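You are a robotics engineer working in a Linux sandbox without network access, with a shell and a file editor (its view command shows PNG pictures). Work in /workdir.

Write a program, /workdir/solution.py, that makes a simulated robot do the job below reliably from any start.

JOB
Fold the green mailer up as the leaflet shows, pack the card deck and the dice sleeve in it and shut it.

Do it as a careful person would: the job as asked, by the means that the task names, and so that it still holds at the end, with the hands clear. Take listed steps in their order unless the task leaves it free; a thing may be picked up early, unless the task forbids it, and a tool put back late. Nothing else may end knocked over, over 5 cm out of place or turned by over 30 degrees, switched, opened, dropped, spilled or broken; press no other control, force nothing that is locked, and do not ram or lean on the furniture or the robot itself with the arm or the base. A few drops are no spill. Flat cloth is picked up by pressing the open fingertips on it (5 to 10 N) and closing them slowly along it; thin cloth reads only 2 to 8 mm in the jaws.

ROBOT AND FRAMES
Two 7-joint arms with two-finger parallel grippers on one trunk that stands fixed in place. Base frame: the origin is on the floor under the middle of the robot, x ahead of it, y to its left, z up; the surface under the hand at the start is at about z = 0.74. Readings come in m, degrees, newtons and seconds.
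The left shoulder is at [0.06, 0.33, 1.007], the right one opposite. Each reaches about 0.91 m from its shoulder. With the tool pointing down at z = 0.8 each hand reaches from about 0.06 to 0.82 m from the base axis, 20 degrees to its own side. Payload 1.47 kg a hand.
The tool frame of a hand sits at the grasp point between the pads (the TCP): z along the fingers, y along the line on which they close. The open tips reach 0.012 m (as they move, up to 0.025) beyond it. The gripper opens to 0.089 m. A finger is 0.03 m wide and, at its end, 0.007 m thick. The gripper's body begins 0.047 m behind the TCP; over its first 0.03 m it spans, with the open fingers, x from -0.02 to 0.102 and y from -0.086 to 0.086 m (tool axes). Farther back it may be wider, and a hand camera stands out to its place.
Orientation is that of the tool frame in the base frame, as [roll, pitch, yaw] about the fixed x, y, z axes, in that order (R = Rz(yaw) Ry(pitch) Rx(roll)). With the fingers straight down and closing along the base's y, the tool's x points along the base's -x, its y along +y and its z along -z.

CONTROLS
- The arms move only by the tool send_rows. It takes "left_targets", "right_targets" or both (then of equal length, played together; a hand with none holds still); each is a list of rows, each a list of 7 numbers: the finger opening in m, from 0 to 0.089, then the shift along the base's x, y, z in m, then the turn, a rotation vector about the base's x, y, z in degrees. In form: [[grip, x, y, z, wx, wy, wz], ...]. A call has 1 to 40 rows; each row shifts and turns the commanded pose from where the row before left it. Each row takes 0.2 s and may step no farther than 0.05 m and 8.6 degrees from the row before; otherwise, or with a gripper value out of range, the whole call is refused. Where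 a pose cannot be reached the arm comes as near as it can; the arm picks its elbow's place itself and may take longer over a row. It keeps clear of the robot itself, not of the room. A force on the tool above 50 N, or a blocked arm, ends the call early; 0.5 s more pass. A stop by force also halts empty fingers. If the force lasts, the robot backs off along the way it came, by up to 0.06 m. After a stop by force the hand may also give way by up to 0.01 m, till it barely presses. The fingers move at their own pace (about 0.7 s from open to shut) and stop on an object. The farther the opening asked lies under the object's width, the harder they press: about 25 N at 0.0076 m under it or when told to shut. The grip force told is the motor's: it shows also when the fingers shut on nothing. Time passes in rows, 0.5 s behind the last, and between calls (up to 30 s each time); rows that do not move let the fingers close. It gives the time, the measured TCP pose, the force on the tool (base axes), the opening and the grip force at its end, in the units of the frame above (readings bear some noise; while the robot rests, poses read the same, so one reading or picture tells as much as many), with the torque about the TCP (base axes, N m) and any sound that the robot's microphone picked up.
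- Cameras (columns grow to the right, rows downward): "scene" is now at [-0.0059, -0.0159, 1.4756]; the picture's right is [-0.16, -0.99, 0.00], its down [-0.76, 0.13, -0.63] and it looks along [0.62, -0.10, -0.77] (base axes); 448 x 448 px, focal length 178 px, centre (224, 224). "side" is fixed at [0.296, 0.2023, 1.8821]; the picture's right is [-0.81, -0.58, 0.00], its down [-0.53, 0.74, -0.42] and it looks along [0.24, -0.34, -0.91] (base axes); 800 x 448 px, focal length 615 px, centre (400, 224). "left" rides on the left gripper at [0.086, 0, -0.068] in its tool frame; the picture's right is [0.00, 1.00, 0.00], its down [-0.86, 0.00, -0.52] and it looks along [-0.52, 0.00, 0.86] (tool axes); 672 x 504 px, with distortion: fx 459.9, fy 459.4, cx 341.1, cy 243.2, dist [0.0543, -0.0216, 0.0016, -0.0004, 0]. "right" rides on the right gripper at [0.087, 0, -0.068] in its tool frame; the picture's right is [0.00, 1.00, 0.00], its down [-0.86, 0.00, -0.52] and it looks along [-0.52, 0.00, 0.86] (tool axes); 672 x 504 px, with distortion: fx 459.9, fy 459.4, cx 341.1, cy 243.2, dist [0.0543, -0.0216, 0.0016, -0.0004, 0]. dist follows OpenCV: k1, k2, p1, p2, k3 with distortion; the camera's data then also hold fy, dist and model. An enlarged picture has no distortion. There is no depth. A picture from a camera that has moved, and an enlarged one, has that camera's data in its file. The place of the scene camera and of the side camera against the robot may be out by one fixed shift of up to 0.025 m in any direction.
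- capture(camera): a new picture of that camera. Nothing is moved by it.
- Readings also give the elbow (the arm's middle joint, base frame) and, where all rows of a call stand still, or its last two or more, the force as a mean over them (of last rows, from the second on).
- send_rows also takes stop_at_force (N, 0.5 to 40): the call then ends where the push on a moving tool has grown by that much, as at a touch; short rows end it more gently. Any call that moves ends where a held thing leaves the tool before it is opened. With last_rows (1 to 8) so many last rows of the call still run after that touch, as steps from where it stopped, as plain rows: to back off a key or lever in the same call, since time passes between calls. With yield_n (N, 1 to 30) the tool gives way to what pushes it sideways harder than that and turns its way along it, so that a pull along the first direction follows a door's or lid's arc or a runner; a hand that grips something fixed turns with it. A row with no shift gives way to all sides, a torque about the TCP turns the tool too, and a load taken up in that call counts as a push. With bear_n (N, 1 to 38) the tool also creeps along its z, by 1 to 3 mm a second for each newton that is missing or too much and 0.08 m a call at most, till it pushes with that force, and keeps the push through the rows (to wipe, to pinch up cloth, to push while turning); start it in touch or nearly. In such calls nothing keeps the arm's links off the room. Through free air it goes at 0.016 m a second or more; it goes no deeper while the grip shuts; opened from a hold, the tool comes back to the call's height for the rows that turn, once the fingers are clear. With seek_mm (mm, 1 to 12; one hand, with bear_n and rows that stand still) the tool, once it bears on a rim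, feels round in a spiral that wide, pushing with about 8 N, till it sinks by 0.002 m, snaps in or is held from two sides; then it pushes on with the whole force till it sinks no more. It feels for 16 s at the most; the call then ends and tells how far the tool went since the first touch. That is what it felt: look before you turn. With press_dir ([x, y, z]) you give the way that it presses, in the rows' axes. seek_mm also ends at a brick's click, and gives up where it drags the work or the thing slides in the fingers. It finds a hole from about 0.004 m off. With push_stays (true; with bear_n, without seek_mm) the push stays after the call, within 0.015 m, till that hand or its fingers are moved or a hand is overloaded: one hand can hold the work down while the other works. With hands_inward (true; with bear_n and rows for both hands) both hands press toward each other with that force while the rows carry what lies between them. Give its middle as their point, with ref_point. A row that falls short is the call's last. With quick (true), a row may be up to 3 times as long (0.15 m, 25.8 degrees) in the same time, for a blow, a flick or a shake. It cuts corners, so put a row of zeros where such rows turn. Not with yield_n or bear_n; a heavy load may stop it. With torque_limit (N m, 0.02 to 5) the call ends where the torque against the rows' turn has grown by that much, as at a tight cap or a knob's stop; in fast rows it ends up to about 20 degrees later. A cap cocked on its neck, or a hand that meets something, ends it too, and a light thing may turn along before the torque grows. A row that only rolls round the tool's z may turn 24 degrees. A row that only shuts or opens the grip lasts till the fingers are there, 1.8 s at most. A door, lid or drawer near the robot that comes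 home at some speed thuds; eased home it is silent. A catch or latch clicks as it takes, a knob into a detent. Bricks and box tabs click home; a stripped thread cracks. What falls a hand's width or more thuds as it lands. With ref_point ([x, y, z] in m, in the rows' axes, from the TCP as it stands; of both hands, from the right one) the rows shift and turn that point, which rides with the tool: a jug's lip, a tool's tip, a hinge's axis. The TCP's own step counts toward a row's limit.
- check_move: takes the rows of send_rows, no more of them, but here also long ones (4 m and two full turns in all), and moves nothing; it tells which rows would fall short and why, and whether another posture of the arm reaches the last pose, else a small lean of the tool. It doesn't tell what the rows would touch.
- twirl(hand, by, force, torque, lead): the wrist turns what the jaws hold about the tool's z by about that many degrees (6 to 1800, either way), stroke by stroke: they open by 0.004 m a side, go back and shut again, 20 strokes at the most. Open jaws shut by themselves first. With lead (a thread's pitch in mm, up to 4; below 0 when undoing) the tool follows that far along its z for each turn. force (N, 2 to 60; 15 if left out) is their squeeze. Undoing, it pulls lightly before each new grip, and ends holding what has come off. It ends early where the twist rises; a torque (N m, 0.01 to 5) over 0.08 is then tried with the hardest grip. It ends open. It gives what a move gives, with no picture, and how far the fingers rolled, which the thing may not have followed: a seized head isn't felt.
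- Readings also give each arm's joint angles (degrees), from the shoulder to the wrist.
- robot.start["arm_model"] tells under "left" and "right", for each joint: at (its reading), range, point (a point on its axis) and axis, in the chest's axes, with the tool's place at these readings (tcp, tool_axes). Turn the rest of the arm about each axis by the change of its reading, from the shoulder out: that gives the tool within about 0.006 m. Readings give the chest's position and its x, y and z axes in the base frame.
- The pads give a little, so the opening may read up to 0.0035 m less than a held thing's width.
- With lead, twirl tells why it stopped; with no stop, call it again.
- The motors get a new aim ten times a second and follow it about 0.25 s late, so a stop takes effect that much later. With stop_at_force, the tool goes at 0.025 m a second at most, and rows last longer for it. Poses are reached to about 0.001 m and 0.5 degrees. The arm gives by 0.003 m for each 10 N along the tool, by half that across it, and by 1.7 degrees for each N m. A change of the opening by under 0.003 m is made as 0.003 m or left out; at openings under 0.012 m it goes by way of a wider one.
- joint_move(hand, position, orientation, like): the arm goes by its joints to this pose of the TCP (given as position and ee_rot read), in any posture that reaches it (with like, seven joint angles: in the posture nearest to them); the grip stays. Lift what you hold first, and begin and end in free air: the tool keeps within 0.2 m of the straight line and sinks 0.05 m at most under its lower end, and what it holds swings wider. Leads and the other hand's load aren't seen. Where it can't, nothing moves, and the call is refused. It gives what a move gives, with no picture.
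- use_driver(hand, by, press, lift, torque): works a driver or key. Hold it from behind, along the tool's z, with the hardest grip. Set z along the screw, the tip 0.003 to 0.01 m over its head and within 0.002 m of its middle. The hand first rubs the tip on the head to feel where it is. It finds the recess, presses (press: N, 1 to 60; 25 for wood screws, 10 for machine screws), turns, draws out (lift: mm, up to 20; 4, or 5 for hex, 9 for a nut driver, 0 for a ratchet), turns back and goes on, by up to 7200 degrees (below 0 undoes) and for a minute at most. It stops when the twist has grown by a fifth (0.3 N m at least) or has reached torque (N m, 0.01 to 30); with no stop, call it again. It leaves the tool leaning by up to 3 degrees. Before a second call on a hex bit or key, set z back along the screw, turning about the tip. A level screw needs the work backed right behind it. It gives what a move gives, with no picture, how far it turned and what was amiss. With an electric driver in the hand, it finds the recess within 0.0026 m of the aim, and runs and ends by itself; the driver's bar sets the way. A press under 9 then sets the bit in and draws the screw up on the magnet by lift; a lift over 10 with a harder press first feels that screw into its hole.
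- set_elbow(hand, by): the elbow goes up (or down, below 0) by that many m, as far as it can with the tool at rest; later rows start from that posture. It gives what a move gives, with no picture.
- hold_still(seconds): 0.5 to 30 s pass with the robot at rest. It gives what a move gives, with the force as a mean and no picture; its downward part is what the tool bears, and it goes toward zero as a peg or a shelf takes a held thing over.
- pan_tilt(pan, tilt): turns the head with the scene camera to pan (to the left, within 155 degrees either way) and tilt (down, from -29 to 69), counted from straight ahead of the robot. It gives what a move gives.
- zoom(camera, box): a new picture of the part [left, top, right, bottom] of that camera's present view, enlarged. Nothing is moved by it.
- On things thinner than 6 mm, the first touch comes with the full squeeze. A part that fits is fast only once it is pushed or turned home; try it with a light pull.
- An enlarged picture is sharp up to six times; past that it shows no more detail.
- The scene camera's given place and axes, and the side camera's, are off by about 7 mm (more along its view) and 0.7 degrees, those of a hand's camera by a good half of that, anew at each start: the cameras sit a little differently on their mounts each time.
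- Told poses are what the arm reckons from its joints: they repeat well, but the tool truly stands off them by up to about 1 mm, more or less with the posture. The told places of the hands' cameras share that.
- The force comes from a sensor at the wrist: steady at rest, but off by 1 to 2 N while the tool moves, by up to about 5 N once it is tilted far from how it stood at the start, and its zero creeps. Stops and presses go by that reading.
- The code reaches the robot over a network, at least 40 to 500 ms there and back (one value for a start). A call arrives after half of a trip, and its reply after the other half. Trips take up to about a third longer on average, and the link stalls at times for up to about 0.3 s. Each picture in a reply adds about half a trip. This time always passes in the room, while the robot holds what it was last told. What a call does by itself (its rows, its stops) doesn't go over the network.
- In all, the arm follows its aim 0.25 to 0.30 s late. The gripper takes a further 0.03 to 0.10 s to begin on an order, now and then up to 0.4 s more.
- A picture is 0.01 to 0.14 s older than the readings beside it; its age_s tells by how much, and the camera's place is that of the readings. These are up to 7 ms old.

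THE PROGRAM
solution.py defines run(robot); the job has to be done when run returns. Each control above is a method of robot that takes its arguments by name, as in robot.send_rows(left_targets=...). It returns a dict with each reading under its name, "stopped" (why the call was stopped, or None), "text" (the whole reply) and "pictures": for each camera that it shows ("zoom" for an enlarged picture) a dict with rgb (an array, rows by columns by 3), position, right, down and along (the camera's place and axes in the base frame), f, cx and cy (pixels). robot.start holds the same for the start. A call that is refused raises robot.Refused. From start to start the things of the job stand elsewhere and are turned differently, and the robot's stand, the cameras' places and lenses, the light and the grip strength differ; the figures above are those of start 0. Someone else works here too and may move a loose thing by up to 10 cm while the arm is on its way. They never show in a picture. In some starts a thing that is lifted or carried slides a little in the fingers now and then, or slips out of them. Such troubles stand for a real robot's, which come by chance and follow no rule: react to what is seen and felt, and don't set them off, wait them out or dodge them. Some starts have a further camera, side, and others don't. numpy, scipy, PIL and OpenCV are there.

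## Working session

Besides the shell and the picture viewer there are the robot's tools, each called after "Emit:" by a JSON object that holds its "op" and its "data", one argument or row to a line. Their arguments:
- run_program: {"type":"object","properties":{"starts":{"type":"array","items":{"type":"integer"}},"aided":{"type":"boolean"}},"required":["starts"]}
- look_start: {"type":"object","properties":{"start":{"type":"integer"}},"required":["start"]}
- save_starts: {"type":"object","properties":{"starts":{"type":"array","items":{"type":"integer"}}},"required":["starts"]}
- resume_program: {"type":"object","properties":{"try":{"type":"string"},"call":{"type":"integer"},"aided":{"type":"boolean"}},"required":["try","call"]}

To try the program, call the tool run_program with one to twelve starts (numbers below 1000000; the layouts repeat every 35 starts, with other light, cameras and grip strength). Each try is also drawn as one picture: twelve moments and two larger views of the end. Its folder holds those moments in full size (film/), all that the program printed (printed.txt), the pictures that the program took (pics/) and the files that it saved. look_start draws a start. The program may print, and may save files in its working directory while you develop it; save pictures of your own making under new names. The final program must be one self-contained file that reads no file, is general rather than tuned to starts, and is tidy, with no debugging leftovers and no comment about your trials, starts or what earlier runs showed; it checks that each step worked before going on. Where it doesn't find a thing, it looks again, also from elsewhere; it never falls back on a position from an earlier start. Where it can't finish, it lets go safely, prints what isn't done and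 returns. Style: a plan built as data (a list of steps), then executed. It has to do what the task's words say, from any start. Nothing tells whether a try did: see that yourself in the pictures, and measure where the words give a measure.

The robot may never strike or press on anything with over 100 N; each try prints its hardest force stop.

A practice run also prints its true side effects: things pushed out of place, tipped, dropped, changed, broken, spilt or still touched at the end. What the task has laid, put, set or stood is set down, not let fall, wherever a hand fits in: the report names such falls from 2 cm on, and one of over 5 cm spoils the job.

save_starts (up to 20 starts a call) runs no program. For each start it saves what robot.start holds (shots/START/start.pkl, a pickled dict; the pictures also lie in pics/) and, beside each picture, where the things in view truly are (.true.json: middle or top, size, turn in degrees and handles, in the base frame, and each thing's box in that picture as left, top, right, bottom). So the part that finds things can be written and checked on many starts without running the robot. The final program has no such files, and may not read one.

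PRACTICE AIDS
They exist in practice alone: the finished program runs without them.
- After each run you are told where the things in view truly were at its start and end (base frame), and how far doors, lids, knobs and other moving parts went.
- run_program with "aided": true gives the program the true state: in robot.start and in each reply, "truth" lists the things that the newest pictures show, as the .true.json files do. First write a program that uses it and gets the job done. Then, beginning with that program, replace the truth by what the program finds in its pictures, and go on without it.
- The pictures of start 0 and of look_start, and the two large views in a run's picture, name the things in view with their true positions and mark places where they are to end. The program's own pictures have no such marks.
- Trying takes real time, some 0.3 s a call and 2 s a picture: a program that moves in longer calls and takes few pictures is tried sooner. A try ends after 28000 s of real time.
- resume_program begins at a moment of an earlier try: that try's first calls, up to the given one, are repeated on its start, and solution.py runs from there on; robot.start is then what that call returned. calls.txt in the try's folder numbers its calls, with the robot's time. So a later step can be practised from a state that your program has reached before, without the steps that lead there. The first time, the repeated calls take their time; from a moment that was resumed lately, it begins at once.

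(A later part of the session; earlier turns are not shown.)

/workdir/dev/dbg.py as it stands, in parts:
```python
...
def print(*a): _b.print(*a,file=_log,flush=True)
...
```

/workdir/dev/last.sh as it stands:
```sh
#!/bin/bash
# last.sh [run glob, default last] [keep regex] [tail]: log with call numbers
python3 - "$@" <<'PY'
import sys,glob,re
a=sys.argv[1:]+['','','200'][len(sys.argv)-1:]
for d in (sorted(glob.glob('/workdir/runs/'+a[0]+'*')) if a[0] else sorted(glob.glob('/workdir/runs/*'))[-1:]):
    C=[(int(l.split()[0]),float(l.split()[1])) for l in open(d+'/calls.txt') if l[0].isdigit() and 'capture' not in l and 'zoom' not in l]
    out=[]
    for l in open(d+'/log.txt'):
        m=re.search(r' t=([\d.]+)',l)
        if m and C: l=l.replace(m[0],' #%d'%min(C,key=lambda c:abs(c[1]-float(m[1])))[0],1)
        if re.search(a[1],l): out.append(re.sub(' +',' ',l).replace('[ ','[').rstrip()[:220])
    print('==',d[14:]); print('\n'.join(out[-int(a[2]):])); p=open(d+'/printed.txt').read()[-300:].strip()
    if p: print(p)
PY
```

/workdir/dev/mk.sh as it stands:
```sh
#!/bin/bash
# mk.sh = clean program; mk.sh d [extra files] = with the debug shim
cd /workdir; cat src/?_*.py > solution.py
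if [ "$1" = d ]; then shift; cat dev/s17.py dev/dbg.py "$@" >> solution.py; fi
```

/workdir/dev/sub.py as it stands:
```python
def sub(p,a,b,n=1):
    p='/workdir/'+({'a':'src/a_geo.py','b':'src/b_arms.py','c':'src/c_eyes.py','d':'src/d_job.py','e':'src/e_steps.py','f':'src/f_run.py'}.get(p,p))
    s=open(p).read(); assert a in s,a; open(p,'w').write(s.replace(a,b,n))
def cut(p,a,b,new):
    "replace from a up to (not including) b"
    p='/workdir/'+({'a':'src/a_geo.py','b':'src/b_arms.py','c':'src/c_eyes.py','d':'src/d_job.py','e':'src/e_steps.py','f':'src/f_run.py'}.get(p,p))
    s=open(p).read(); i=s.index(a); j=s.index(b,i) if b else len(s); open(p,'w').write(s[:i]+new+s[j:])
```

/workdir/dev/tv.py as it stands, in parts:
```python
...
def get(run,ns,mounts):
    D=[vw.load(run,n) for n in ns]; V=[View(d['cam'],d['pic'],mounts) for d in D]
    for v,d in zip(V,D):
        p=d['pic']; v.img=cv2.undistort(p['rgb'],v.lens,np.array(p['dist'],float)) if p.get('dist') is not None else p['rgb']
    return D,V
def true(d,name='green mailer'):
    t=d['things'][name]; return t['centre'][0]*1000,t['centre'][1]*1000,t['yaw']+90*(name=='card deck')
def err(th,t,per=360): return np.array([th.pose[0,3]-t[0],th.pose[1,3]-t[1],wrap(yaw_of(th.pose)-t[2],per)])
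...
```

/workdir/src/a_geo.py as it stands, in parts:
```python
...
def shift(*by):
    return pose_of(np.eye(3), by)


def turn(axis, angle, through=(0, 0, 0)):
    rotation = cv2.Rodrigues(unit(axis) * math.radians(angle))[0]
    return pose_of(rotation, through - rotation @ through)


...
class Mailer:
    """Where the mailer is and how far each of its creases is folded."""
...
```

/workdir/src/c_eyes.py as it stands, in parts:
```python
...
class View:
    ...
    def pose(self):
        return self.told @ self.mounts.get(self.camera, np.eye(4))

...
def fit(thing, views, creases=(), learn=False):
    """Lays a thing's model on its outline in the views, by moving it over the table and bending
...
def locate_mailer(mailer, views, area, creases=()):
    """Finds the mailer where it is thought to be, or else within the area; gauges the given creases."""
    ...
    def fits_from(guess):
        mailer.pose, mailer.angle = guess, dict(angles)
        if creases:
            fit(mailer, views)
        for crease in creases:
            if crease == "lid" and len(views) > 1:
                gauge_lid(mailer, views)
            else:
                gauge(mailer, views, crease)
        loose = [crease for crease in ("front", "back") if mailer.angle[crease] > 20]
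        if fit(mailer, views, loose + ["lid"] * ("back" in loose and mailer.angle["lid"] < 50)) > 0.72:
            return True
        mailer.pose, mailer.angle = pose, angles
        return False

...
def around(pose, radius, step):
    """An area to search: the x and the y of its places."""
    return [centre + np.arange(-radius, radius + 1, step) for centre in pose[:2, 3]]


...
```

Emit:
{"op": "run_program", "data": {
  "starts": [11,0,5,8,9,13],
  "aided": true
}}

```text
start 11: the program crashed; ended at 305 s after 164 calls; force stops 0; side effects: none; picture: runs/043_start11/film.png
truly, at the start (base frame, m): green mailer middle [0.416, -0.086, 0.741], turned -73.0 degrees; card deck middle [0.527, 0.232, 0.749], turned -32.0 degrees; green mailer inside top [0.42, -0.085, 0.742], turned -73.0 degrees; dice sleeve middle [0.403, -0.35, 0.751], turned 155.0 degrees; green mailer right inner wall middle [0.472, -0.266, 0.741], turned to 0.0 degrees (shut 90.0, open 0.0); green mailer right wall top middle [0.462, -0.234, 0.741], turned to 0.0 degrees (shut 90.0, open 0.0); green mailer right outer wall middle [0.452, -0.202, 0.741], turned to -0.0 degrees (shut 90.0, open 0.0); green mailer right front ear middle [0.37, -0.217, 0.741], turned to -0.0 degrees (shut 90.0, open 0.0); green mailer right back ear middle [0.528, -0.168, 0.741], turned to 0.0 degrees (shut 90.0, open 0.0); green mailer left wall top middle [0.37, 0.063, 0.741], turned to 0.0 degrees (shut 90.0, open 0.0); green mailer left outer wall middle [0.38, 0.031, 0.741], turned to -0.0 degrees (shut 90.0, open 0.0); green mailer left inner wall middle [0.361, 0.094, 0.741], turned to 0.0 degrees (shut 90.0, open 0.0); green mailer left back ear middle [0.462, 0.046,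 0.741], turned to 0.0 degrees (shut 90.0, open 0.0); green mailer front wall middle [0.336, -0.111, 0.741], turned to 0.0 degrees (shut 90.0, open 0.0); green mailer left front ear middle [0.304, -0.003, 0.741], turned to -0.0 degrees (shut 90.0, open 0.0); green mailer right lid wing middle [0.609, -0.137, 0.741], turned to 0.0 degrees (shut 90.0, open 0.0)
truly, at the end (base frame, m): green mailer middle [0.436, 0.005, 0.741], turned -94.0 degrees; card deck middle [0.471, 0.411, 0.749], turned -32.0 degrees; green mailer inside top [0.44, 0.005, 0.742], turned -94.0 degrees; dice sleeve middle [0.471, -0.41, 0.751], turned 155.0 degrees; green mailer right lid wing middle [0.536, -0.108, 0.843], turned to 0.1 degrees (shut 90.0, open 0.0); green mailer tuck flap middle [0.581, -0.005, 0.913], turned to -0.0 degrees (shut 90.0, open 0.0); green mailer left lid wing middle [0.551, 0.103, 0.843], turned to 1.3 degrees (shut 90.0, open 0.0); green mailer lid middle [0.543, -0.002, 0.842], turned to -0.3 degrees (shut 90.0, open 0.0); green mailer right back ear middle [0.476, -0.089, 0.778], turned to 83.3 degrees (shut 90.0, open 0.0); green mailer left front ear middle [0.385, 0.121, 0.77], turned to -1.2 degrees (shut 90.0, open 0.0); green mailer right front ear middle [0.395, -0.08, 0.774], turned to 89.8 degrees (shut 90.0, open 0.0); green mailer left back ear middle [0.512, 0.112, 0.767], turned to -1.2 degrees (shut 90.0, open 0.0); green mailer right wall top middle [0.425, -0.149, 0.741], turned to 0.3 degrees (shut 90.0, open 0.0); green mailer left inner wall middle [0.45, 0.193, 0.742], turned to 1.2 degrees (shut 90.0, open 0.0); green mailer left wall top middle [0.447, 0.16, 0.741], turned to 1.1 degrees (shut 90.0, open 0.0); green mailer right inner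 wall middle [0.423, -0.182, 0.742], turned to -0.0 degrees (shut 90.0, open 0.0)
truly, parts that move: green mailer right inner wall turns from 90 (shut) to 0 (open) degrees: 0 at the start, 0 to 0 on the way, -0 at the end; green mailer right wall top turns from 90 (shut) to 0 (open) degrees: 0 at the start, 0 to 0.3 on the way, 0.3 at the end; green mailer right outer wall turns from 90 (shut) to 0 (open) degrees: -0 at the start, -0 to 0.4 on the way, 0.4 at the end; green mailer right front ear turns from 90 (shut) to 0 (open) degrees: -0 at the start, -9.3 to 164.4 on the way, 89.8 at the end; green mailer right back ear turns from 90 (shut) to 0 (open) degrees: 0 at the start, -35 to 152.8 on the way, 83.3 at the end; green mailer left wall top turns from 90 (shut) to 0 (open) degrees: 0 at the start, 0 to 6.5 on the way, 1.1 at the end; green mailer left outer wall turns from 90 (shut) to 0 (open) degrees: -0 at the start, -0 to 2.2 on the way, 0 at the end; green mailer left inner wall turns from 90 (shut) to 0 (open) degrees: 0 at the start, 0 to 1.3 on the way, 1.2 at the end
Traceback (most recent call last):
  File "solution.py", line 1448, in run
    _run0(robot if hasattr(type(robot),'fake') else _Count(robot))
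    ~~~~~^^^^^^^^^^^^^^^^^^^^^^^^^^^^^^^^^^^^^^^^^^^^^^^^^^^^^^^^^
  File "solution.py", line 1315, in run
    carry_out(job, *step, again=failures > 0)
    ~~~~~~~~~^^^^^^^^^^^^^^^^^^^^^^^^^^^^^^^^
  File "solution.py", line 1304, in carry_out
    job.look(*angles)
    ~~~~~~~~^^^^^^^^^
  File "solution.py", line 1397, in _look
    n=len(_D); r=_look0(self,*c); m=self.mailer
                 ~~~~~~^^^^^^^^^
  File "solution.py", line 681, in look
    if locate_mailer(mailer, self.sight, around(expected, 130, 10), creases):
       ~~~~~~~~~~~~~^^^^^^^^^^^^^^^^^^^^^^^^^^^^^^^^^^^^^^^^^^^^^^^^^^^^^^^^
  File "solution.py", line 553, in locate_mailer
    return fits_from(pose) or any(fits_from(guess) for guess, _ in search(mailer, views, *area, yaws))
           ~~~~~~~~~^^^^^^
  File "solution.py", line 547, in fits_from
    if fit(mailer, views, loose + ["lid"] * ("back" in loose and mailer.angle["lid"] < 50)) > 0.72:
                                  ~~~~~~~~^~~~~~~~~~~~~~~~~~~~~~~~~~~~~~~~~~~~~~~~~~~~~~~~
TypeError: can't multiply sequence by non-int of type 'numpy.bool'

start 0: the program crashed; ended at 349 s after 178 calls; force stops 0; side effects: none; picture: runs/043_start0/film.png
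truly, at the start (base frame, m): green mailer middle [0.528, -0.086, 0.741], turned -117.0 degrees; card deck middle [0.695, 0.146, 0.749], turned 143.0 degrees; green mailer inside top [0.532, -0.088, 0.742], turned -117.0 degrees; dice sleeve middle [0.56, -0.461, 0.751], turned 1.0 degrees; green mailer right inner wall middle [0.443, -0.254, 0.741], turned to 0.0 degrees (shut 90.0, open 0.0); green mailer right wall top middle [0.458, -0.224, 0.741], turned to 0.0 degrees (shut 90.0, open 0.0); green mailer right outer wall middle [0.473, -0.195, 0.741], turned to -0.0 degrees (shut 90.0, open 0.0); green mailer right front ear middle [0.404, -0.148, 0.741], turned to -0.0 degrees (shut 90.0, open 0.0); green mailer right back ear middle [0.551, -0.223, 0.741], turned to 0.0 degrees (shut 90.0, open 0.0); green mailer front wall middle [0.453, -0.048, 0.741], turned to 0.0 degrees (shut 90.0, open 0.0); green mailer right lid wing middle [0.631, -0.257, 0.741], turned to 0.0 degrees (shut 90.0, open 0.0); green mailer back wall middle [0.604, -0.125, 0.741], turned to -0.0 degrees (shut 90.0, open 0.0)
truly, at the end (base frame, m): green mailer middle [0.484, 0.004, 0.741], turned -94.0 degrees; card deck middle [0.487, 0.409, 0.749], turned 143.0 degrees; green mailer inside top [0.488, 0.004, 0.742], turned -94.0 degrees; dice sleeve middle [0.56, -0.461, 0.751], turned 1.0 degrees; green mailer right lid wing middle [0.582, -0.108, 0.844], turned to 0.4 degrees (shut 90.0, open 0.0); green mailer tuck flap middle [0.625, -0.005, 0.915], turned to 0.0 degrees (shut 90.0, open 0.0); green mailer left lid wing middle [0.595, 0.103, 0.844], turned to 1.2 degrees (shut 90.0, open 0.0); green mailer lid middle [0.588, -0.002, 0.843], turned to -0.5 degrees (shut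 90.0, open 0.0); green mailer right back ear middle [0.524, -0.089, 0.778], turned to 84.4 degrees (shut 90.0, open 0.0); green mailer left front ear middle [0.432, 0.12, 0.77], turned to -1.1 degrees (shut 90.0, open 0.0); green mailer right front ear middle [0.443, -0.082, 0.774], turned to 89.6 degrees (shut 90.0, open 0.0); green mailer left back ear middle [0.558, 0.112, 0.767], turned to -1.2 degrees (shut 90.0, open 0.0); green mailer left inner wall middle [0.495, 0.192, 0.743], turned to 1.2 degrees (shut 90.0, open 0.0); green mailer left wall top middle [0.493, 0.159, 0.741], turned to 1.2 degrees (shut 90.0, open 0.0); green mailer right wall top middle [0.474, -0.151, 0.741], turned to 0.3 degrees (shut 90.0, open 0.0); green mailer right inner wall middle [0.472, -0.184, 0.742], turned to -0.0 degrees (shut 90.0, open 0.0)
truly, parts that move: green mailer right inner wall turns from 90 (shut) to 0 (open) degrees: 0 at the start, 0 to 0 on the way, -0 at the end; green mailer right wall top turns from 90 (shut) to 0 (open) degrees: 0 at the start, 0 to 0.3 on the way, 0.3 at the end; green mailer right outer wall turns from 90 (shut) to 0 (open) degrees: -0 at the start, -0 to 0.4 on the way, 0.3 at the end; green mailer right front ear turns from 90 (shut) to 0 (open) degrees: -0 at the start, -9.9 to 163.7 on the way, 89.6 at the end; green mailer right back ear turns from 90 (shut) to 0 (open) degrees: 0 at the start, -34.6 to 154.3 on the way, 84.4 at the end; green mailer front wall turns from 90 (shut) to 0 (open) degrees: 0 at the start, 0 to 145.9 on the way, 80.4 at the end; green mailer right lid wing turns from 90 (shut) to 0 (open) degrees: 0 at the start, 0 to 0.4 on the way, 0.4 at the end; green mailer back wall turns from 90 (shut) to 0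 (open) degrees: -0 at the start, -1 to 146.1 on the way, 63.6 at the end
Traceback (most recent call last):
  File "solution.py", line 1448, in run
    _run0(robot if hasattr(type(robot),'fake') else _Count(robot))
    ~~~~~^^^^^^^^^^^^^^^^^^^^^^^^^^^^^^^^^^^^^^^^^^^^^^^^^^^^^^^^^
  File "solution.py", line 1315, in run
    carry_out(job, *step, again=failures > 0)
    ~~~~~~~~~^^^^^^^^^^^^^^^^^^^^^^^^^^^^^^^^
  File "solution.py", line 1304, in carry_out
    job.look(*angles)
    ~~~~~~~~^^^^^^^^^
  File "solution.py", line 1397, in _look
    n=len(_D); r=_look0(self,*c); m=self.mailer
                 ~~~~~~^^^^^^^^^
  File "solution.py", line 681, in look
    if locate_mailer(mailer, self.sight, around(expected, 130, 10), creases):
       ~~~~~~~~~~~~~^^^^^^^^^^^^^^^^^^^^^^^^^^^^^^^^^^^^^^^^^^^^^^^^^^^^^^^^
  File "solution.py", line 553, in locate_mailer
    return fits_from(pose) or any(fits_from(guess) for guess, _ in search(mailer, views, *area, yaws))
           ~~~~~~~~~^^^^^^
  File "solution.py", line 547, in fits_from
    if fit(mailer, views, loose + ["lid"] * ("back" in loose and mailer.angle["lid"] < 50)) > 0.72:
                                  ~~~~~~~~^~~~~~~~~~~~~~~~~~~~~~~~~~~~~~~~~~~~~~~~~~~~~~~~
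TypeError: can't multiply sequence by non-int of type 'numpy.bool'

start 5: the program crashed; ended at 333 s after 174 calls; force stops 0; side effects: none; picture: runs/043_start5/film.png
truly, at the start (base frame, m): green mailer middle [0.576, -0.162, 0.741], turned -14.0 degrees; card deck middle [0.63, 0.289, 0.749], turned -174.0 degrees; green mailer inside top [0.577, -0.158, 0.742], turned -14.0 degrees; dice sleeve middle [0.5, -0.395, 0.751], turned 54.0 degrees; green mailer left front ear middle [0.447, -0.215, 0.741], turned to -0.0 degrees (shut 90.0, open 0.0); green mailer front wall middle [0.555, -0.244, 0.741], turned to 0.0 degrees (shut 90.0, open 0.0); green mailer left lid wing middle [0.515, 0.028, 0.741], turned to 0.0 degrees (shut 90.0, open 0.0); green mailer left outer wall middle [0.458, -0.132, 0.741], turned to -0.0 degrees (shut 90.0, open 0.0); green mailer left wall top middle [0.425, -0.124, 0.741], turned to -0.0 degrees (shut 90.0, open 0.0); green mailer left back ear middle [0.488, -0.054, 0.741], turned to 0.0 degrees (shut 90.0, open 0.0); green mailer left inner wall middle [0.393, -0.116, 0.741], turned to -0.0 degrees (shut 90.0, open 0.0); green mailer right front ear middle [0.664, -0.27, 0.741], turned to -0.0 degrees (shut 90.0, open 0.0); green mailer tuck flap middle [0.636, 0.079, 0.741], turned to -0.0 degrees (shut 90.0, open 0.0); green mailer lid middle [0.617, 0.001, 0.741], turned to -0.0 degrees (shut 90.0, open 0.0); green mailer back wall middle [0.597, -0.08, 0.741], turned to -0.0 degrees (shut 90.0, open 0.0); green mailer right outer wall middle [0.694, -0.192, 0.741], turned to -0.0 degrees (shut 90.0, open 0.0)
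truly, at the end (base frame, m): green mailer middle [0.524, 0.0, 0.741], turned -93.0 degrees; card deck middle [0.53, 0.409, 0.749], turned -173.0 degrees; green mailer inside top [0.528, 0.0, 0.742], turned -93.0 degrees; dice sleeve middle [0.5, -0.395, 0.751], turned 54.0 degrees; green mailer right lid wing middle [0.623, -0.112, 0.844], turned to 1.1 degrees (shut 90.0, open 0.0); green mailer tuck flap middle [0.666, -0.008, 0.914], turned to -0.0 degrees (shut 90.0, open 0.0); green mailer left lid wing middle [0.636, 0.099, 0.844], turned to 1.3 degrees (shut 90.0, open 0.0); green mailer lid middle [0.629, -0.006, 0.843], turned to -0.5 degrees (shut 90.0, open 0.0); green mailer right back ear middle [0.565, -0.093, 0.778], turned to 84.5 degrees (shut 90.0, open 0.0); green mailer right front ear middle [0.484, -0.086, 0.774], turned to 90.0 degrees (shut 90.0, open 0.0); green mailer left front ear middle [0.472, 0.116, 0.77], turned to -1.2 degrees (shut 90.0, open 0.0); green mailer left back ear middle [0.598, 0.108, 0.767], turned to -1.2 degrees (shut 90.0, open 0.0); green mailer right wall top middle [0.515, -0.155, 0.741], turned to 0.2 degrees (shut 90.0, open 0.0); green mailer left inner wall middle [0.536, 0.188, 0.742], turned to 1.2 degrees (shut 90.0, open 0.0); green mailer left wall top middle [0.534, 0.155, 0.741], turned to 1.1 degrees (shut 90.0, open 0.0); green mailer right inner wall middle [0.513, -0.188, 0.742], turned to -0.0 degrees (shut 90.0, open 0.0)
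truly, parts that move: green mailer left front ear turns from 90 (shut) to 0 (open) degrees: -0 at the start, -9.5 to -0 on the way, -1.2 at the end; green mailer front wall turns from 90 (shut) to 0 (open) degrees: 0 at the start, 0 to 145.7 on the way, 80.4 at the end; green mailer left lid wing turns from 90 (shut) to 0 (open) degrees: 0 at the start, 0 to 1.3 on the way, 1.3 at the end; green mailer left outer wall turns from 90 (shut) to 0 (open) degrees: -0 at the start, -0 to 2.2 on the way, -0 at the end; green mailer left wall top turns from 90 (shut) to 0 (open) degrees: -0 at the start, -0 to 6.6 on the way, 1.1 at the end; green mailer left back ear turns from 90 (shut) to 0 (open) degrees: 0 at the start, -1.2 to 1.4 on the way, -1.2 at the end; green mailer left inner wall turns from 90 (shut) to 0 (open) degrees: -0 at the start, -0 to 1.3 on the way, 1.2 at the end; green mailer right front ear turns from 90 (shut) to 0 (open) degrees: -0 at the start, -9.5 to 164.6 on the way, 90 at the end
Traceback (most recent call last):
  File "solution.py", line 1448, in run
    _run0(robot if hasattr(type(robot),'fake') else _Count(robot))
    ~~~~~^^^^^^^^^^^^^^^^^^^^^^^^^^^^^^^^^^^^^^^^^^^^^^^^^^^^^^^^^
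  File "solution.py", line 1315, in run
    carry_out(job, *step, again=failures > 0)
    ~~~~~~~~~^^^^^^^^^^^^^^^^^^^^^^^^^^^^^^^^
  File "solution.py", line 1304, in carry_out
    job.look(*angles)
    ~~~~~~~~^^^^^^^^^
  File "solution.py", line 1397, in _look
    n=len(_D); r=_look0(self,*c); m=self.mailer
                 ~~~~~~^^^^^^^^^
  File "solution.py", line 681, in look
    if locate_mailer(mailer, self.sight, around(expected, 130, 10), creases):
       ~~~~~~~~~~~~~^^^^^^^^^^^^^^^^^^^^^^^^^^^^^^^^^^^^^^^^^^^^^^^^^^^^^^^^
  File "solution.py", line 553, in locate_mailer
    return fits_from(pose) or any(fits_from(guess) for guess, _ in search(mailer, views, *area, yaws))
           ~~~~~~~~~^^^^^^
  File "solution.py", line 547, in fits_from
    if fit(mailer, views, loose + ["lid"] * ("back" in loose and mailer.angle["lid"] < 50)) > 0.72:
                                  ~~~~~~~~^~~~~~~~~~~~~~~~~~~~~~~~~~~~~~~~~~~~~~~~~~~~~~~~
TypeError: can't multiply sequence by non-int of type 'numpy.bool'

start 8: the program crashed; ended at 369 s after 195 calls; force stops 0; side effects: none; picture: runs/043_start8/film.png
truly, at the start (base frame, m): green mailer middle [0.5, -0.068, 0.741], turned -154.0 degrees; card deck middle [0.467, 0.182, 0.749], turned -117.0 degrees; green mailer inside top [0.502, -0.071, 0.742], turned -154.0 degrees; dice sleeve middle [0.441, -0.356, 0.751], turned -31.0 degrees; green mailer front wall middle [0.464, 0.008, 0.741], turned to 0.0 degrees (shut 90.0, open 0.0); green mailer left front ear middle [0.566, 0.055, 0.741], turned to -0.0 degrees (shut 90.0, open 0.0); green mailer right lid wing middle [0.478, -0.266, 0.741], turned to 0.0 degrees (shut 90.0, open 0.0); green mailer right front ear middle [0.364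, -0.041, 0.741], turned to -0.0 degrees (shut 90.0, open 0.0); green mailer right back ear middle [0.435, -0.191, 0.741], turned to 0.0 degrees (shut 90.0, open 0.0); green mailer left outer wall middle [0.61, -0.015, 0.741], turned to -0.0 degrees (shut 90.0, open 0.0); green mailer left wall top middle [0.64, -0.001, 0.741], turned to 0.0 degrees (shut 90.0, open 0.0); green mailer lid middle [0.573, -0.219, 0.741], turned to -0.0 degrees (shut 90.0, open 0.0); green mailer right outer wall middle [0.39, -0.12, 0.741], turned to -0.0 degrees (shut 90.0, open 0.0); green mailer tuck flap middle [0.607, -0.292, 0.741], turned to -0.0 degrees (shut 90.0, open 0.0); green mailer left inner wall middle [0.67, 0.013, 0.741], turned to 0.0 degrees (shut 90.0, open 0.0); green mailer right wall top middle [0.36, -0.135, 0.741], turned to -0.0 degrees (shut 90.0, open 0.0)
truly, at the end (base frame, m): green mailer middle [0.486, 0.002, 0.741], turned -94.0 degrees; card deck middle [0.468, 0.41, 0.749], turned -117.0 degrees; green mailer inside top [0.49, 0.002, 0.742], turned -94.0 degrees; dice sleeve middle [0.475, -0.413, 0.751], turned -31.0 degrees; green mailer right lid wing middle [0.585, -0.112, 0.843], turned to -0.1 degrees (shut 90.0, open 0.0); green mailer tuck flap middle [0.63, -0.009, 0.913], turned to 0.1 degrees (shut 90.0, open 0.0); green mailer left lid wing middle [0.601, 0.099, 0.843], turned to 0.9 degrees (shut 90.0, open 0.0); green mailer lid middle [0.592, -0.006, 0.842], turned to -0.4 degrees (shut 90.0, open 0.0); green mailer right back ear middle [0.525, -0.092, 0.778], turned to 84.2 degrees (shut 90.0, open 0.0); green mailer right front ear middle [0.443, -0.084, 0.774], turned to 89.0 degrees (shut 90.0, open 0.0); green mailer left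 front ear middle [0.435, 0.118, 0.77], turned to -0.9 degrees (shut 90.0, open 0.0); green mailer left back ear middle [0.562, 0.108, 0.767], turned to -1.2 degrees (shut 90.0, open 0.0); green mailer right wall top middle [0.474, -0.153, 0.742], turned to 0.5 degrees (shut 90.0, open 0.0); green mailer right inner wall middle [0.472, -0.186, 0.742], turned to 0.2 degrees (shut 90.0, open 0.0); green mailer left wall top middle [0.498, 0.157, 0.741], turned to 0.9 degrees (shut 90.0, open 0.0); green mailer left inner wall middle [0.501, 0.189, 0.742], turned to 1.0 degrees (shut 90.0, open 0.0)
truly, parts that move: green mailer front wall turns from 90 (shut) to 0 (open) degrees: 0 at the start, 0 to 142.2 on the way, 78.4 at the end; green mailer left front ear turns from 90 (shut) to 0 (open) degrees: -0 at the start, -5.1 to -0 on the way, -0.9 at the end; green mailer right lid wing turns from 90 (shut) to 0 (open) degrees: 0 at the start, -0.1 to 0.1 on the way, -0.1 at the end; green mailer right front ear turns from 90 (shut) to 0 (open) degrees: -0 at the start, -4.8 to 162.6 on the way, 89 at the end; green mailer right back ear turns from 90 (shut) to 0 (open) degrees: 0 at the start, -34.7 to 154.2 on the way, 84.2 at the end; green mailer left outer wall turns from 90 (shut) to 0 (open) degrees: -0 at the start, -0 to 2.1 on the way, 0.1 at the end; green mailer left wall top turns from 90 (shut) to 0 (open) degrees: 0 at the start, 0 to 4.8 on the way, 0.9 at the end; green mailer lid turns from 90 (shut) to 0 (open) degrees: -0 at the start, -0.4 to 1.8 on the way, -0.4 at the end
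Traceback (most recent call last):
  File "solution.py", line 1448, in run
    _run0(robot if hasattr(type(robot),'fake') else _Count(robot))
    ~~~~~^^^^^^^^^^^^^^^^^^^^^^^^^^^^^^^^^^^^^^^^^^^^^^^^^^^^^^^^^
  File "solution.py", line 1315, in run
    carry_out(job, *step, again=failures > 0)
    ~~~~~~~~~^^^^^^^^^^^^^^^^^^^^^^^^^^^^^^^^
  File "solution.py", line 1304, in carry_out
    job.look(*angles)
    ~~~~~~~~^^^^^^^^^
  File "solution.py", line 1397, in _look
    n=len(_D); r=_look0(self,*c); m=self.mailer
                 ~~~~~~^^^^^^^^^
  File "solution.py", line 681, in look
    if locate_mailer(mailer, self.sight, around(expected, 130, 10), creases):
       ~~~~~~~~~~~~~^^^^^^^^^^^^^^^^^^^^^^^^^^^^^^^^^^^^^^^^^^^^^^^^^^^^^^^^
  File "solution.py", line 553, in locate_mailer
    return fits_from(pose) or any(fits_from(guess) for guess, _ in search(mailer, views, *area, yaws))
           ~~~~~~~~~^^^^^^
  File "solution.py", line 547, in fits_from
    if fit(mailer, views, loose + ["lid"] * ("back" in loose and mailer.angle["lid"] < 50)) > 0.72:
                                  ~~~~~~~~^~~~~~~~~~~~~~~~~~~~~~~~~~~~~~~~~~~~~~~~~~~~~~~~
TypeError: can't multiply sequence by non-int of type 'numpy.bool'

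start 9: the program crashed; ended at 454 s after 243 calls; force stops 0; side effects: none; picture: runs/043_start9/film.png
truly, at the start (base frame, m): green mailer middle [0.491, -0.104, 0.741], turned -6.0 degrees; card deck middle [0.463, 0.361, 0.749], turned 125.0 degrees; green mailer inside top [0.492, -0.1, 0.742], turned -6.0 degrees; dice sleeve middle [0.448, -0.285, 0.751], turned -37.0 degrees; green mailer front wall middle [0.483, -0.188, 0.741], turned to 0.0 degrees (shut 90.0, open 0.0); green mailer right front ear middle [0.594, -0.198, 0.741], turned to -0.0 degrees (shut 90.0, open 0.0); green mailer tuck flap middle [0.516, 0.142, 0.741], turned to -0.0 degrees (shut 90.0, open 0.0); green mailer lid middle [0.508, 0.063, 0.741], turned to -0.0 degrees (shut 90.0, open 0.0); green mailer right outer wall middle [0.613, -0.117, 0.741], turned to -0.0 degrees (shut 90.0, open 0.0); green mailer left lid wing middle [0.403, 0.074, 0.741], turned to 0.0 degrees (shut 90.0, open 0.0); green mailer right wall top middle [0.646, -0.12, 0.741], turned to 0.0 degrees (shut 90.0, open 0.0); green mailer left front ear middle [0.372, -0.176, 0.741], turned to -0.0 degrees (shut 90.0, open 0.0); green mailer right inner wall middle [0.678, -0.123, 0.741], turned to 0.0 degrees (shut 90.0, open 0.0); green mailer back wall middle [0.5, -0.02, 0.741], turned to -0.0 degrees (shut 90.0, open 0.0); green mailer right lid wing middle [0.613, 0.053, 0.741], turned to 0.0 degrees (shut 90.0, open 0.0); green mailer left back ear middle [0.388, -0.011, 0.741], turned to 0.0 degrees (shut 90.0, open 0.0)
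truly, at the end (base frame, m): green mailer middle [0.489, 0.006, 0.741], turned -96.0 degrees; card deck middle [0.47, 0.409, 0.749], turned 125.0 degrees; green mailer inside top [0.493, 0.005, 0.742], turned -96.0 degrees; dice sleeve middle [0.467, -0.407, 0.751], turned -36.0 degrees; green mailer right lid wing middle [0.582, -0.11, 0.845], turned to 0.0 degrees (shut 90.0, open 0.0); green mailer tuck flap middle [0.627, -0.008, 0.916], turned to 0.0 degrees (shut 90.0, open 0.0); green mailer left lid wing middle [0.602, 0.101, 0.845], turned to 1.0 degrees (shut 90.0, open 0.0); green mailer lid middle [0.592, -0.004, 0.844], turned to -0.5 degrees (shut 90.0, open 0.0); green mailer right back ear middle [0.525, -0.089, 0.778], turned to 83.9 degrees (shut 90.0, open 0.0); green mailer left front ear middle [0.441, 0.123, 0.77], turned to -1.1 degrees (shut 90.0, open 0.0); green mailer right front ear middle [0.445, -0.079, 0.774], turned to 89.1 degrees (shut 90.0, open 0.0); green mailer left back ear middle [0.566, 0.111, 0.767], turned to -1.2 degrees (shut 90.0, open 0.0); green mailer right wall top middle [0.474, -0.149, 0.742], turned to 0.3 degrees (shut 90.0, open 0.0); green mailer left inner wall middle [0.508, 0.193, 0.743], turned to 1.2 degrees (shut 90.0, open 0.0); green mailer right inner wall middle [0.471, -0.182, 0.742], turned to -0.0 degrees (shut 90.0, open 0.0); green mailer left wall top middle [0.504, 0.16, 0.741], turned to 1.1 degrees (shut 90.0, open 0.0)
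truly, parts that move: green mailer front wall turns from 90 (shut) to 0 (open) degrees: 0 at the start, 0 to 145.8 on the way, 80.1 at the end; green mailer right front ear turns from 90 (shut) to 0 (open) degrees: -0 at the start, -9.6 to 163.1 on the way, 89.1 at the end; green mailer tuck flap turns from 90 (shut) to 0 (open) degrees: -0 at the start, -0 to -0 on the way, 0 at the end; green mailer lid turns from 90 (shut) to 0 (open) degrees: -0 at the start, -0.6 to 0.3 on the way, -0.5 at the end; green mailer right outer wall turns from 90 (shut) to 0 (open) degrees: -0 at the start, -0 to 0.9 on the way, 0.5 at the end; green mailer left lid wing turns from 90 (shut) to 0 (open) degrees: 0 at the start, 0 to 1 on the way, 1 at the end; green mailer right wall top turns from 90 (shut) to 0 (open) degrees: 0 at the start, 0 to 0.3 on the way, 0.3 at the end; green mailer left front ear turns from 90 (shut) to 0 (open) degrees: -0 at the start, -9.6 to -0 on the way, -1.1 at the end
Traceback (most recent call last):
  File "solution.py", line 1448, in run
    _run0(robot if hasattr(type(robot),'fake') else _Count(robot))
    ~~~~~^^^^^^^^^^^^^^^^^^^^^^^^^^^^^^^^^^^^^^^^^^^^^^^^^^^^^^^^^
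  File "solution.py", line 1315, in run
    carry_out(job, *step, again=failures > 0)
    ~~~~~~~~~^^^^^^^^^^^^^^^^^^^^^^^^^^^^^^^^
  File "solution.py", line 1304, in carry_out
    job.look(*angles)
    ~~~~~~~~^^^^^^^^^
  File "solution.py", line 1397, in _look
    n=len(_D); r=_look0(self,*c); m=self.mailer
                 ~~~~~~^^^^^^^^^
  File "solution.py", line 681, in look
    if locate_mailer(mailer, self.sight, around(expected, 130, 10), creases):
       ~~~~~~~~~~~~~^^^^^^^^^^^^^^^^^^^^^^^^^^^^^^^^^^^^^^^^^^^^^^^^^^^^^^^^
  File "solution.py", line 553, in locate_mailer
    return fits_from(pose) or any(fits_from(guess) for guess, _ in search(mailer, views, *area, yaws))
           ~~~~~~~~~^^^^^^
  File "solution.py", line 547, in fits_from
    if fit(mailer, views, loose + ["lid"] * ("back" in loose and mailer.angle["lid"] < 50)) > 0.72:
                                  ~~~~~~~~^~~~~~~~~~~~~~~~~~~~~~~~~~~~~~~~~~~~~~~~~~~~~~~~
TypeError: can't multiply sequence by non-int of type 'numpy.bool'

start 13: the program crashed; ended at 312 s after 153 calls; force stops 0; side effects: none; picture: runs/043_start13/film.png
truly, at the start (base frame, m): green mailer middle [0.477, 0.025, 0.741], turned -73.0 degrees; card deck middle [0.431, 0.448, 0.749], turned -7.0 degrees; green mailer inside top [0.481, 0.026, 0.742], turned -73.0 degrees; dice sleeve middle [0.485, -0.284, 0.751], turned -112.0 degrees; green mailer right inner wall middle [0.532, -0.155, 0.741], turned to 0.0 degrees (shut 90.0, open 0.0); green mailer left wall top middle [0.432, 0.173, 0.741], turned to 0.0 degrees (shut 90.0, open 0.0); green mailer left inner wall middle [0.423, 0.205, 0.741], turned to 0.0 degrees (shut 90.0, open 0.0); green mailer left outer wall middle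 [0.442, 0.142, 0.741], turned to -0.0 degrees (shut 90.0, open 0.0); green mailer right wall top middle [0.522, -0.124, 0.741], turned to 0.0 degrees (shut 90.0, open 0.0); green mailer left front ear middle [0.365, 0.108, 0.741], turned to -0.0 degrees (shut 90.0, open 0.0); green mailer left back ear middle [0.524, 0.156, 0.741], turned to 0.0 degrees (shut 90.0, open 0.0); green mailer right outer wall middle [0.512, -0.092, 0.741], turned to -0.0 degrees (shut 90.0, open 0.0); green mailer right back ear middle [0.589, -0.058, 0.741], turned to 0.0 degrees (shut 90.0, open 0.0); green mailer right lid wing middle [0.669, -0.028, 0.741], turned to 0.0 degrees (shut 90.0, open 0.0); green mailer right front ear middle [0.43, -0.106, 0.741], turned to -0.0 degrees (shut 90.0, open 0.0); green mailer left lid wing middle [0.608, 0.175, 0.741], turned to 0.0 degrees (shut 90.0, open 0.0)
truly, at the end (base frame, m): green mailer middle [0.483, 0.003, 0.741], turned -93.0 degrees; card deck middle [0.431, 0.448, 0.749], turned -7.0 degrees; green mailer inside top [0.487, 0.003, 0.742], turned -93.0 degrees; dice sleeve middle [0.47, -0.411, 0.751], turned -113.0 degrees; green mailer right lid wing middle [0.579, -0.108, 0.846], turned to 0.1 degrees (shut 90.0, open 0.0); green mailer tuck flap middle [0.619, -0.005, 0.917], turned to -0.0 degrees (shut 90.0, open 0.0); green mailer left lid wing middle [0.591, 0.103, 0.846], turned to 0.5 degrees (shut 90.0, open 0.0); green mailer lid middle [0.585, -0.003, 0.845], turned to -0.4 degrees (shut 90.0, open 0.0); green mailer right back ear middle [0.522, -0.09, 0.777], turned to 84.1 degrees (shut 90.0, open 0.0); green mailer right front ear middle [0.443, -0.083, 0.774], turned to 90.2 degrees (shut 90.0, open 0.0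); green mailer left front ear middle [0.431, 0.118, 0.77], turned to -1.2 degrees (shut 90.0, open 0.0); green mailer left back ear middle [0.555, 0.111, 0.767], turned to -1.1 degrees (shut 90.0, open 0.0); green mailer right wall top middle [0.474, -0.152, 0.741], turned to 0.2 degrees (shut 90.0, open 0.0); green mailer left inner wall middle [0.494, 0.191, 0.743], turned to 1.2 degrees (shut 90.0, open 0.0); green mailer left wall top middle [0.492, 0.158, 0.741], turned to 1.2 degrees (shut 90.0, open 0.0); green mailer right inner wall middle [0.472, -0.185, 0.741], turned to 0.0 degrees (shut 90.0, open 0.0)
truly, parts that move: green mailer right inner wall turns from 90 (shut) to 0 (open) degrees: 0 at the start, 0 to 0 on the way, 0 at the end; green mailer left wall top turns from 90 (shut) to 0 (open) degrees: 0 at the start, 0 to 5.7 on the way, 1.2 at the end; green mailer left inner wall turns from 90 (shut) to 0 (open) degrees: 0 at the start, 0 to 2 on the way, 1.2 at the end; green mailer left outer wall turns from 90 (shut) to 0 (open) degrees: -0 at the start, -0 to 2.1 on the way, 0.3 at the end; green mailer right wall top turns from 90 (shut) to 0 (open) degrees: 0 at the start, 0 to 0.2 on the way, 0.2 at the end; green mailer left front ear turns from 90 (shut) to 0 (open) degrees: -0 at the start, -9.9 to -0 on the way, -1.2 at the end; green mailer left back ear turns from 90 (shut) to 0 (open) degrees: 0 at the start, -1.2 to 0.8 on the way, -1.1 at the end; green mailer right outer wall turns from 90 (shut) to 0 (open) degrees: -0 at the start, -0 to 0.3 on the way, 0.1 at the end
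Traceback (most recent call last):
  File "solution.py", line 1448, in run
    _run0(robot if hasattr(type(robot),'fake') else _Count(robot))
    ~~~~~^^^^^^^^^^^^^^^^^^^^^^^^^^^^^^^^^^^^^^^^^^^^^^^^^^^^^^^^^
  File "solution.py", line 1315, in run
    carry_out(job, *step, again=failures > 0)
    ~~~~~~~~~^^^^^^^^^^^^^^^^^^^^^^^^^^^^^^^^
  File "solution.py", line 1304, in carry_out
    job.look(*angles)
    ~~~~~~~~^^^^^^^^^
  File "solution.py", line 1397, in _look
    n=len(_D); r=_look0(self,*c); m=self.mailer
                 ~~~~~~^^^^^^^^^
  File "solution.py", line 681, in look
    if locate_mailer(mailer, self.sight, around(expected, 130, 10), creases):
       ~~~~~~~~~~~~~^^^^^^^^^^^^^^^^^^^^^^^^^^^^^^^^^^^^^^^^^^^^^^^^^^^^^^^^
  File "solution.py", line 553, in locate_mailer
    return fits_from(pose) or any(fits_from(guess) for guess, _ in search(mailer, views, *area, yaws))
           ~~~~~~~~~^^^^^^
  File "solution.py", line 547, in fits_from
    if fit(mailer, views, loose + ["lid"] * ("back" in loose and mailer.angle["lid"] < 50)) > 0.72:
                                  ~~~~~~~~^~~~~~~~~~~~~~~~~~~~~~~~~~~~~~~~~~~~~~~~~~~~~~~~
TypeError: can't multiply sequence by non-int of type 'numpy.bool'
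```

```bash
cd /workdir; sed -n '25,36p' /tmp/top.log; dev/last.sh 043 'Could|watch|Not done|!! [^sh]|shut\.' 20 | cut -c1-200
```

```text
09:27:10
MiB Mem :   3984.7 total,   2571.8 free,   1190.9 used,    446.6 buff/cache     
    1 root      10 -10   73580  19952   9916 S   0.0   0.5   0:41.54 process_a+
    2 root      20   0       0      0      0 S   0.0   0.0   0:00.00 kthreadd
    3 root      20   0       0      0      0 S   0.0   0.0   0:00.00 pool_work+
    4 root       0 -20       0      0      0 I   0.0   0.0   0:00.00 kworker/R+
09:28:10
MiB Mem :   3984.7 total,   2625.5 free,   1166.3 used,    417.5 buff/cache     
    1 root      10 -10   72864  19244   9916 S   0.0   0.5   0:41.99 process_a+
    2 root      20   0       0      0      0 S   0.0   0.0   0:00.00 kthreadd
    3 root      20   0       0      0      0 S   0.0   0.0   0:00.00 pool_work+
    4 root       0 -20       0      0      0 I   0.0   0.0   0:00.00 kworker/R+
== 043_start0

ile "solution.py", line 547, in fits_from
    if fit(mailer, views, loose + ["lid"] * ("back" in loose and mailer.angle["lid"] < 50)) > 0.72:
                                  ~~~~~~~~^~~~~~~~~~~~~~~~~~~~~~~~~~~~~~~~~~~~~~~~~~~~~~~~
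TypeError: can't multiply sequence by non-int of type 'numpy.bool'
== 043_start11
 !! margin -108 [81, -47, -15, 143, -22, 65, -17] swing<fold_front:849
ile "solution.py", line 547, in fits_from
    if fit(mailer, views, loose + ["lid"] * ("back" in loose and mailer.angle["lid"] < 50)) > 0.72:
                                  ~~~~~~~~^~~~~~~~~~~~~~~~~~~~~~~~~~~~~~~~~~~~~~~~~~~~~~~~
TypeError: can't multiply sequence by non-int of type 'numpy.bool'
== 043_start13
 !! margin -8 [94, -44, -30, 137, -33, 66, -12] swing<fold_front:849
ile "solution.py", line 547, in fits_from
    if fit(mailer, views, loose + ["lid"] * ("back" in loose and mailer.angle["lid"] < 50)) > 0.72:
                                  ~~~~~~~~^~~~~~~~~~~~~~~~~~~~~~~~~~~~~~~~~~~~~~~~~~~~~~~~
TypeError: can't multiply sequence by non-int of type 'numpy.bool'
== 043_start5
 !! margin 5 [75, -27, -30, 129, -18, 55, -38] swing<fold_front:849
ile "solution.py", line 547, in fits_from
    if fit(mailer, views, loose + ["lid"] * ("back" in loose and mailer.angle["lid"] < 50)) > 0.72:
                                  ~~~~~~~~^~~~~~~~~~~~~~~~~~~~~~~~~~~~~~~~~~~~~~~~~~~~~~~~
TypeError: can't multiply sequence by non-int of type 'numpy.bool'
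== 043_start8
 !! margin -11 [92, -45, -30, 138, -32, 66, -18] swing<fold_front:849
ile "solution.py", line 547, in fits_from
    if fit(mailer, views, loose + ["lid"] * ("back" in loose and mailer.angle["lid"] < 50)) > 0.72:
                                  ~~~~~~~~^~~~~~~~~~~~~~~~~~~~~~~~~~~~~~~~~~~~~~~~~~~~~~~~
TypeError: can't multiply sequence by non-int of type 'numpy.bool'
== 043_start9
 !! margin -336 [23, 62, -15, 40, 14, 79, -48] reachable_grip:1060<hover<find<clear_away:1093
 !! margin -12 [15, 69, 0, 26, 7, 78, -46] reachable_grip:1060<hover<find<clear_away:1093
Could not put the card deck aside: the card deck is not to be found
 !! margin -3 [126, -62, -45, 134, -56, 86, 5] swing<fold_front:849
ile "solution.py", line 547, in fits_from
    if fit(mailer, views, loose + ["lid"] * ("back" in loose and mailer.angle["lid"] < 50)) > 0.72:
                                  ~~~~~~~~^~~~~~~~~~~~~~~~~~~~~~~~~~~~~~~~~~~~~~~~~~~~~~~~
TypeError: can't multiply sequence by non-int of type 'numpy.bool'
```

```bash
cd /workdir; dev/py - <<'E'
from sub import *
sub('c','''        loose = [crease for crease in ("front", "back") if mailer.angle[crease] > 20]
        if fit(mailer, views, loose + ["lid"] * ("back" in loose and mailer.angle["lid"] < 50)) > 0.72:''','''        loose = [crease for crease in ("front", "back") if mailer.angle[crease] > 20]
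        if "back" in loose and mailer.angle["lid"] < 50:
            loose.append("lid")
        if fit(mailer, views, loose) > 0.72:''')
E
cat > dev/replay.py <<'E'
"smoke test of the vision on recorded views"
from tv import *
E_=lambda s:[("front ear",s),("back ear",s)]
for ns,cr in (([2,3],[]),([33],['front']),([34,35],['back']),([37,38],E_(1)),([40],E_(-1)),([45,46],[('outer',1)]),([60,61],['tuck',('wing',1),('wing',-1)]),([63,64],['lid']),([65,66],['lid'])):
    D,V=get('042_start3',ns,{}); V[0].mounts.update(D[0]['mounts']); m=Mailer(D[0]['pose'],D[0]['angle']); t0=time.time()
    for k in range(2): r=locate_mailer(m,V,around(m.pose,130,10),cr)
    m.pose=shift(60,-70,0)@m.pose@turn((0,0,1),20); r2=locate_mailer(m,V,around(m.pose,130,10),cr)
    print(ns,r,r2,err(m,true(D[0])),[(round(m.angle[c]),D[-1]['known'][c]) for c in cr],round(time.time()-t0))
E
dev/mk.sh; dev/py dev/replay.py; dev/last.sh 043_start9 'STEP|look|item|agree|Could|margin' 30 | head -24 | cut -c1-150; dev/last.sh 043_start8 'fold_front' 30 | head -16 | cut -c1-200;  dev/last.sh 043 'item|look drag|agree' 60 | grep -v 'look.*err=-\?[0-3]\..,-\?[0-3]\..,' | grep -v 'True s=[12].* q=\(0.00\|1.00\|0.9\)' | grep '^ [a-z]\|==' | cut -c1-120
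```

```text
[2, 3] True True [-1.09 -0.88  0.37] [] 7
[33] True True [-0.32  1.8  -0.02] [(97, 79.6)] 2
[34, 35] True True [ 0.45  0.46 -0.11] [(77, 75.8)] 5
[37, 38] True True [0.61 0.81 0.21] [(94, 91.3), (84, 83.8)] 5
[40] True True [0.3  0.06 0.5 ] [(90, 90.1), (88, 84.2)] 3
[45, 46] True True [0.83 0.85 0.04] [(118, 89.6)] 4
[60, 61] True True [0.61 0.38 0.35] [(82, 83.2), (102, 103.6), (98, 98.9)] 5
[63, 64] True True [-0.04  0.46 -0.04] [(90, 91.1)] 5
[65, 66] True True [ 0.59  0.13 -0.04] [(83, 83.8)] 4
== 043_start9
 !! margin -336 [23, 62, -15, 40, 14, 79, -48] reachable_grip:1060<hover<find<clear_away:1093
 !! margin -12 [15, 69, 0, 26, 7, 78, -46] reachable_grip:1060<hover<find<clear_away:1093
 item card hover:1019 v11 False s=1.23 q=0.00
 item card find v12 True s=1.14 q=0.00 err=-130.0,-912.0,25.0
 item card hover:1019 v13 False s=1.08 q=0.00
Could not put the card deck aside: the card deck is not to be found
 look v15 q=0.99 err=0.4,3.9,0.6 edge=325.0
STEP 1 clear_away call=59
 item card find v16 True s=1.99 q=0.00 err=14.0,19.0,1.0
 item card hover:1019 v17 False s=2.34 q=0.54
 item card find v18 True s=1.61 q=0.00 err=-2.0,-9.0,-5.0
 item card hover:1019 v19 False s=2.41 q=0.51
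 item card find v20 True s=1.77 q=0.00 err=-2.0,-2.0,1.0
 item card hover:1019 v21 True s=2.39 q=0.60 err=0.3,0.6,0.8
STEP 2 clear_away call=92
 item dice find v22 True s=1.89 q=0.00 err=5.0,21.0,1.0
 item dice hover:1019 v23 True s=2.24 q=1.00 err=4.8,-1.5,0.7
 item dice hover:1019 v24 True s=2.24 q=0.92 err=4.3,-2.2,0.7
STEP 3 drag_to_edge call=112
 look drag_to_edge:814 v26 q=1.00 err=0.6,3.8,0.6 edge=325.0
 look drag_to_edge:814 v30 q=1.00 err=1.4,2.6,0.5 edge=325.0
 look drag_to_edge:814 v32 q=1.00 err=1.0,3.6,-0.1 edge=325.0
STEP 4 calibrate call=153
== 043_start8
STEP 5 fold_front call=104
 look fold_front:836 v25 q=1.00 err=-0.8,-0.4,0.3 edge=323.0
swing:367<drag_to_edge<fold_front:836 #110 |l e=0,-1,0 F=0,0,0 g=88.7 dbox=1,0,0,-0
swing:367<drag_to_edge<fold_front:836 #112 |r e=0,0,0 F=0,0,0 g=88.7 dbox=1,0,0,-0
drag_to_edge<fold_front:836 #113 |l e=-1,0,0 F=0,0,0 g=0.0 |r e=0,0,0 F=0,0,0 g=0.0 dbox=1,0,0,-0
drag_to_edge<fold_front:836 #114 |l e=0,-1,8 F=-8,3,21 g=0.0 |r e=0,1,8 F=-8,-5,21 g=0.0 dbox=1,0,0,-0
drag_to_edge<fold_front:836 #115 |l e=0,-1,0 F=0,0,0 g=0.0 |r e=0,0,0 F=0,0,0 g=0.0 dbox=-8,4,0,3
 look fold_front:836 v27 q=1.00 err=-0.2,-0.3,0.0 edge=323.0
swing<fold_front:845 #125 |r e=0,0,0 F=0,0,0 g=88.7 dbox=0,0,0,-0
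fold_front:847 #127 |r e=0,-1,0 F=0,0,0 g=88.7 dbox=0,0,0,-0
fold_front:848 #128 |r e=1,1,7 F=-4,-3,16 g=89.1 dbox=1,0,0,-0
 !! margin -11 [92, -45, -30, 138, -32, 66, -18] swing<fold_front:849
swing<fold_front:849 #130 |l e=0,0,0 F=0,0,0 g=88.3 dbox=1,0,0,-0
fold_front:851 #131 |l e=0,0,0 F=0,0,0 g=79.6 dbox=1,0,0,-0
fold_front:853 #132 |l e=0,-1,0 F=-2,0,0 g=80.0 dbox=5,1,0,-1 fr=73
== 043_start0
 item card hover:1019 v5 False s=2.35 q=0.46
 item card hover:1019 v7 True s=2.37 q=0.65 err=2.9,0.7,-0.4
 item card hover:1019 v8 True s=2.37 q=0.62 err=3.0,0.4,-0.4
== 043_start11
 item dice hover:1019 v8 True s=2.21 q=0.89 err=-2.6,8.7,-0.0
 item dice hover:1019 v9 True s=2.30 q=0.67 err=3.2,6.7,-0.0
== 043_start13
 item card hover:1019 v6 True s=2.22 q=0.86 err=-2.8,2.3,-0.3
 item dice hover:1019 v8 True s=2.20 q=0.88 err=-1.8,3.1,-0.7
== 043_start5
 item dice hover:1019 v8 True s=2.26 q=0.84 err=-2.1,-6.2,0.3
== 043_start8
 item dice hover:1019 v9 True s=2.18 q=0.86 err=-7.4,-1.0,0.2
== 043_start9
 item card hover:1019 v5 False s=2.35 q=0.53
 item card hover:1019 v7 False s=2.39 q=0.50
 item card hover:1019 v9 False s=2.36 q=0.45
 item card hover:1019 v11 False s=1.23 q=0.00
 item card hover:1019 v13 False s=1.08 q=0.00
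 item card hover:1019 v17 False s=2.34 q=0.54
 item card hover:1019 v19 False s=2.41 q=0.51
 item card hover:1019 v21 True s=2.39 q=0.60 err=0.3,0.6,0.8
```

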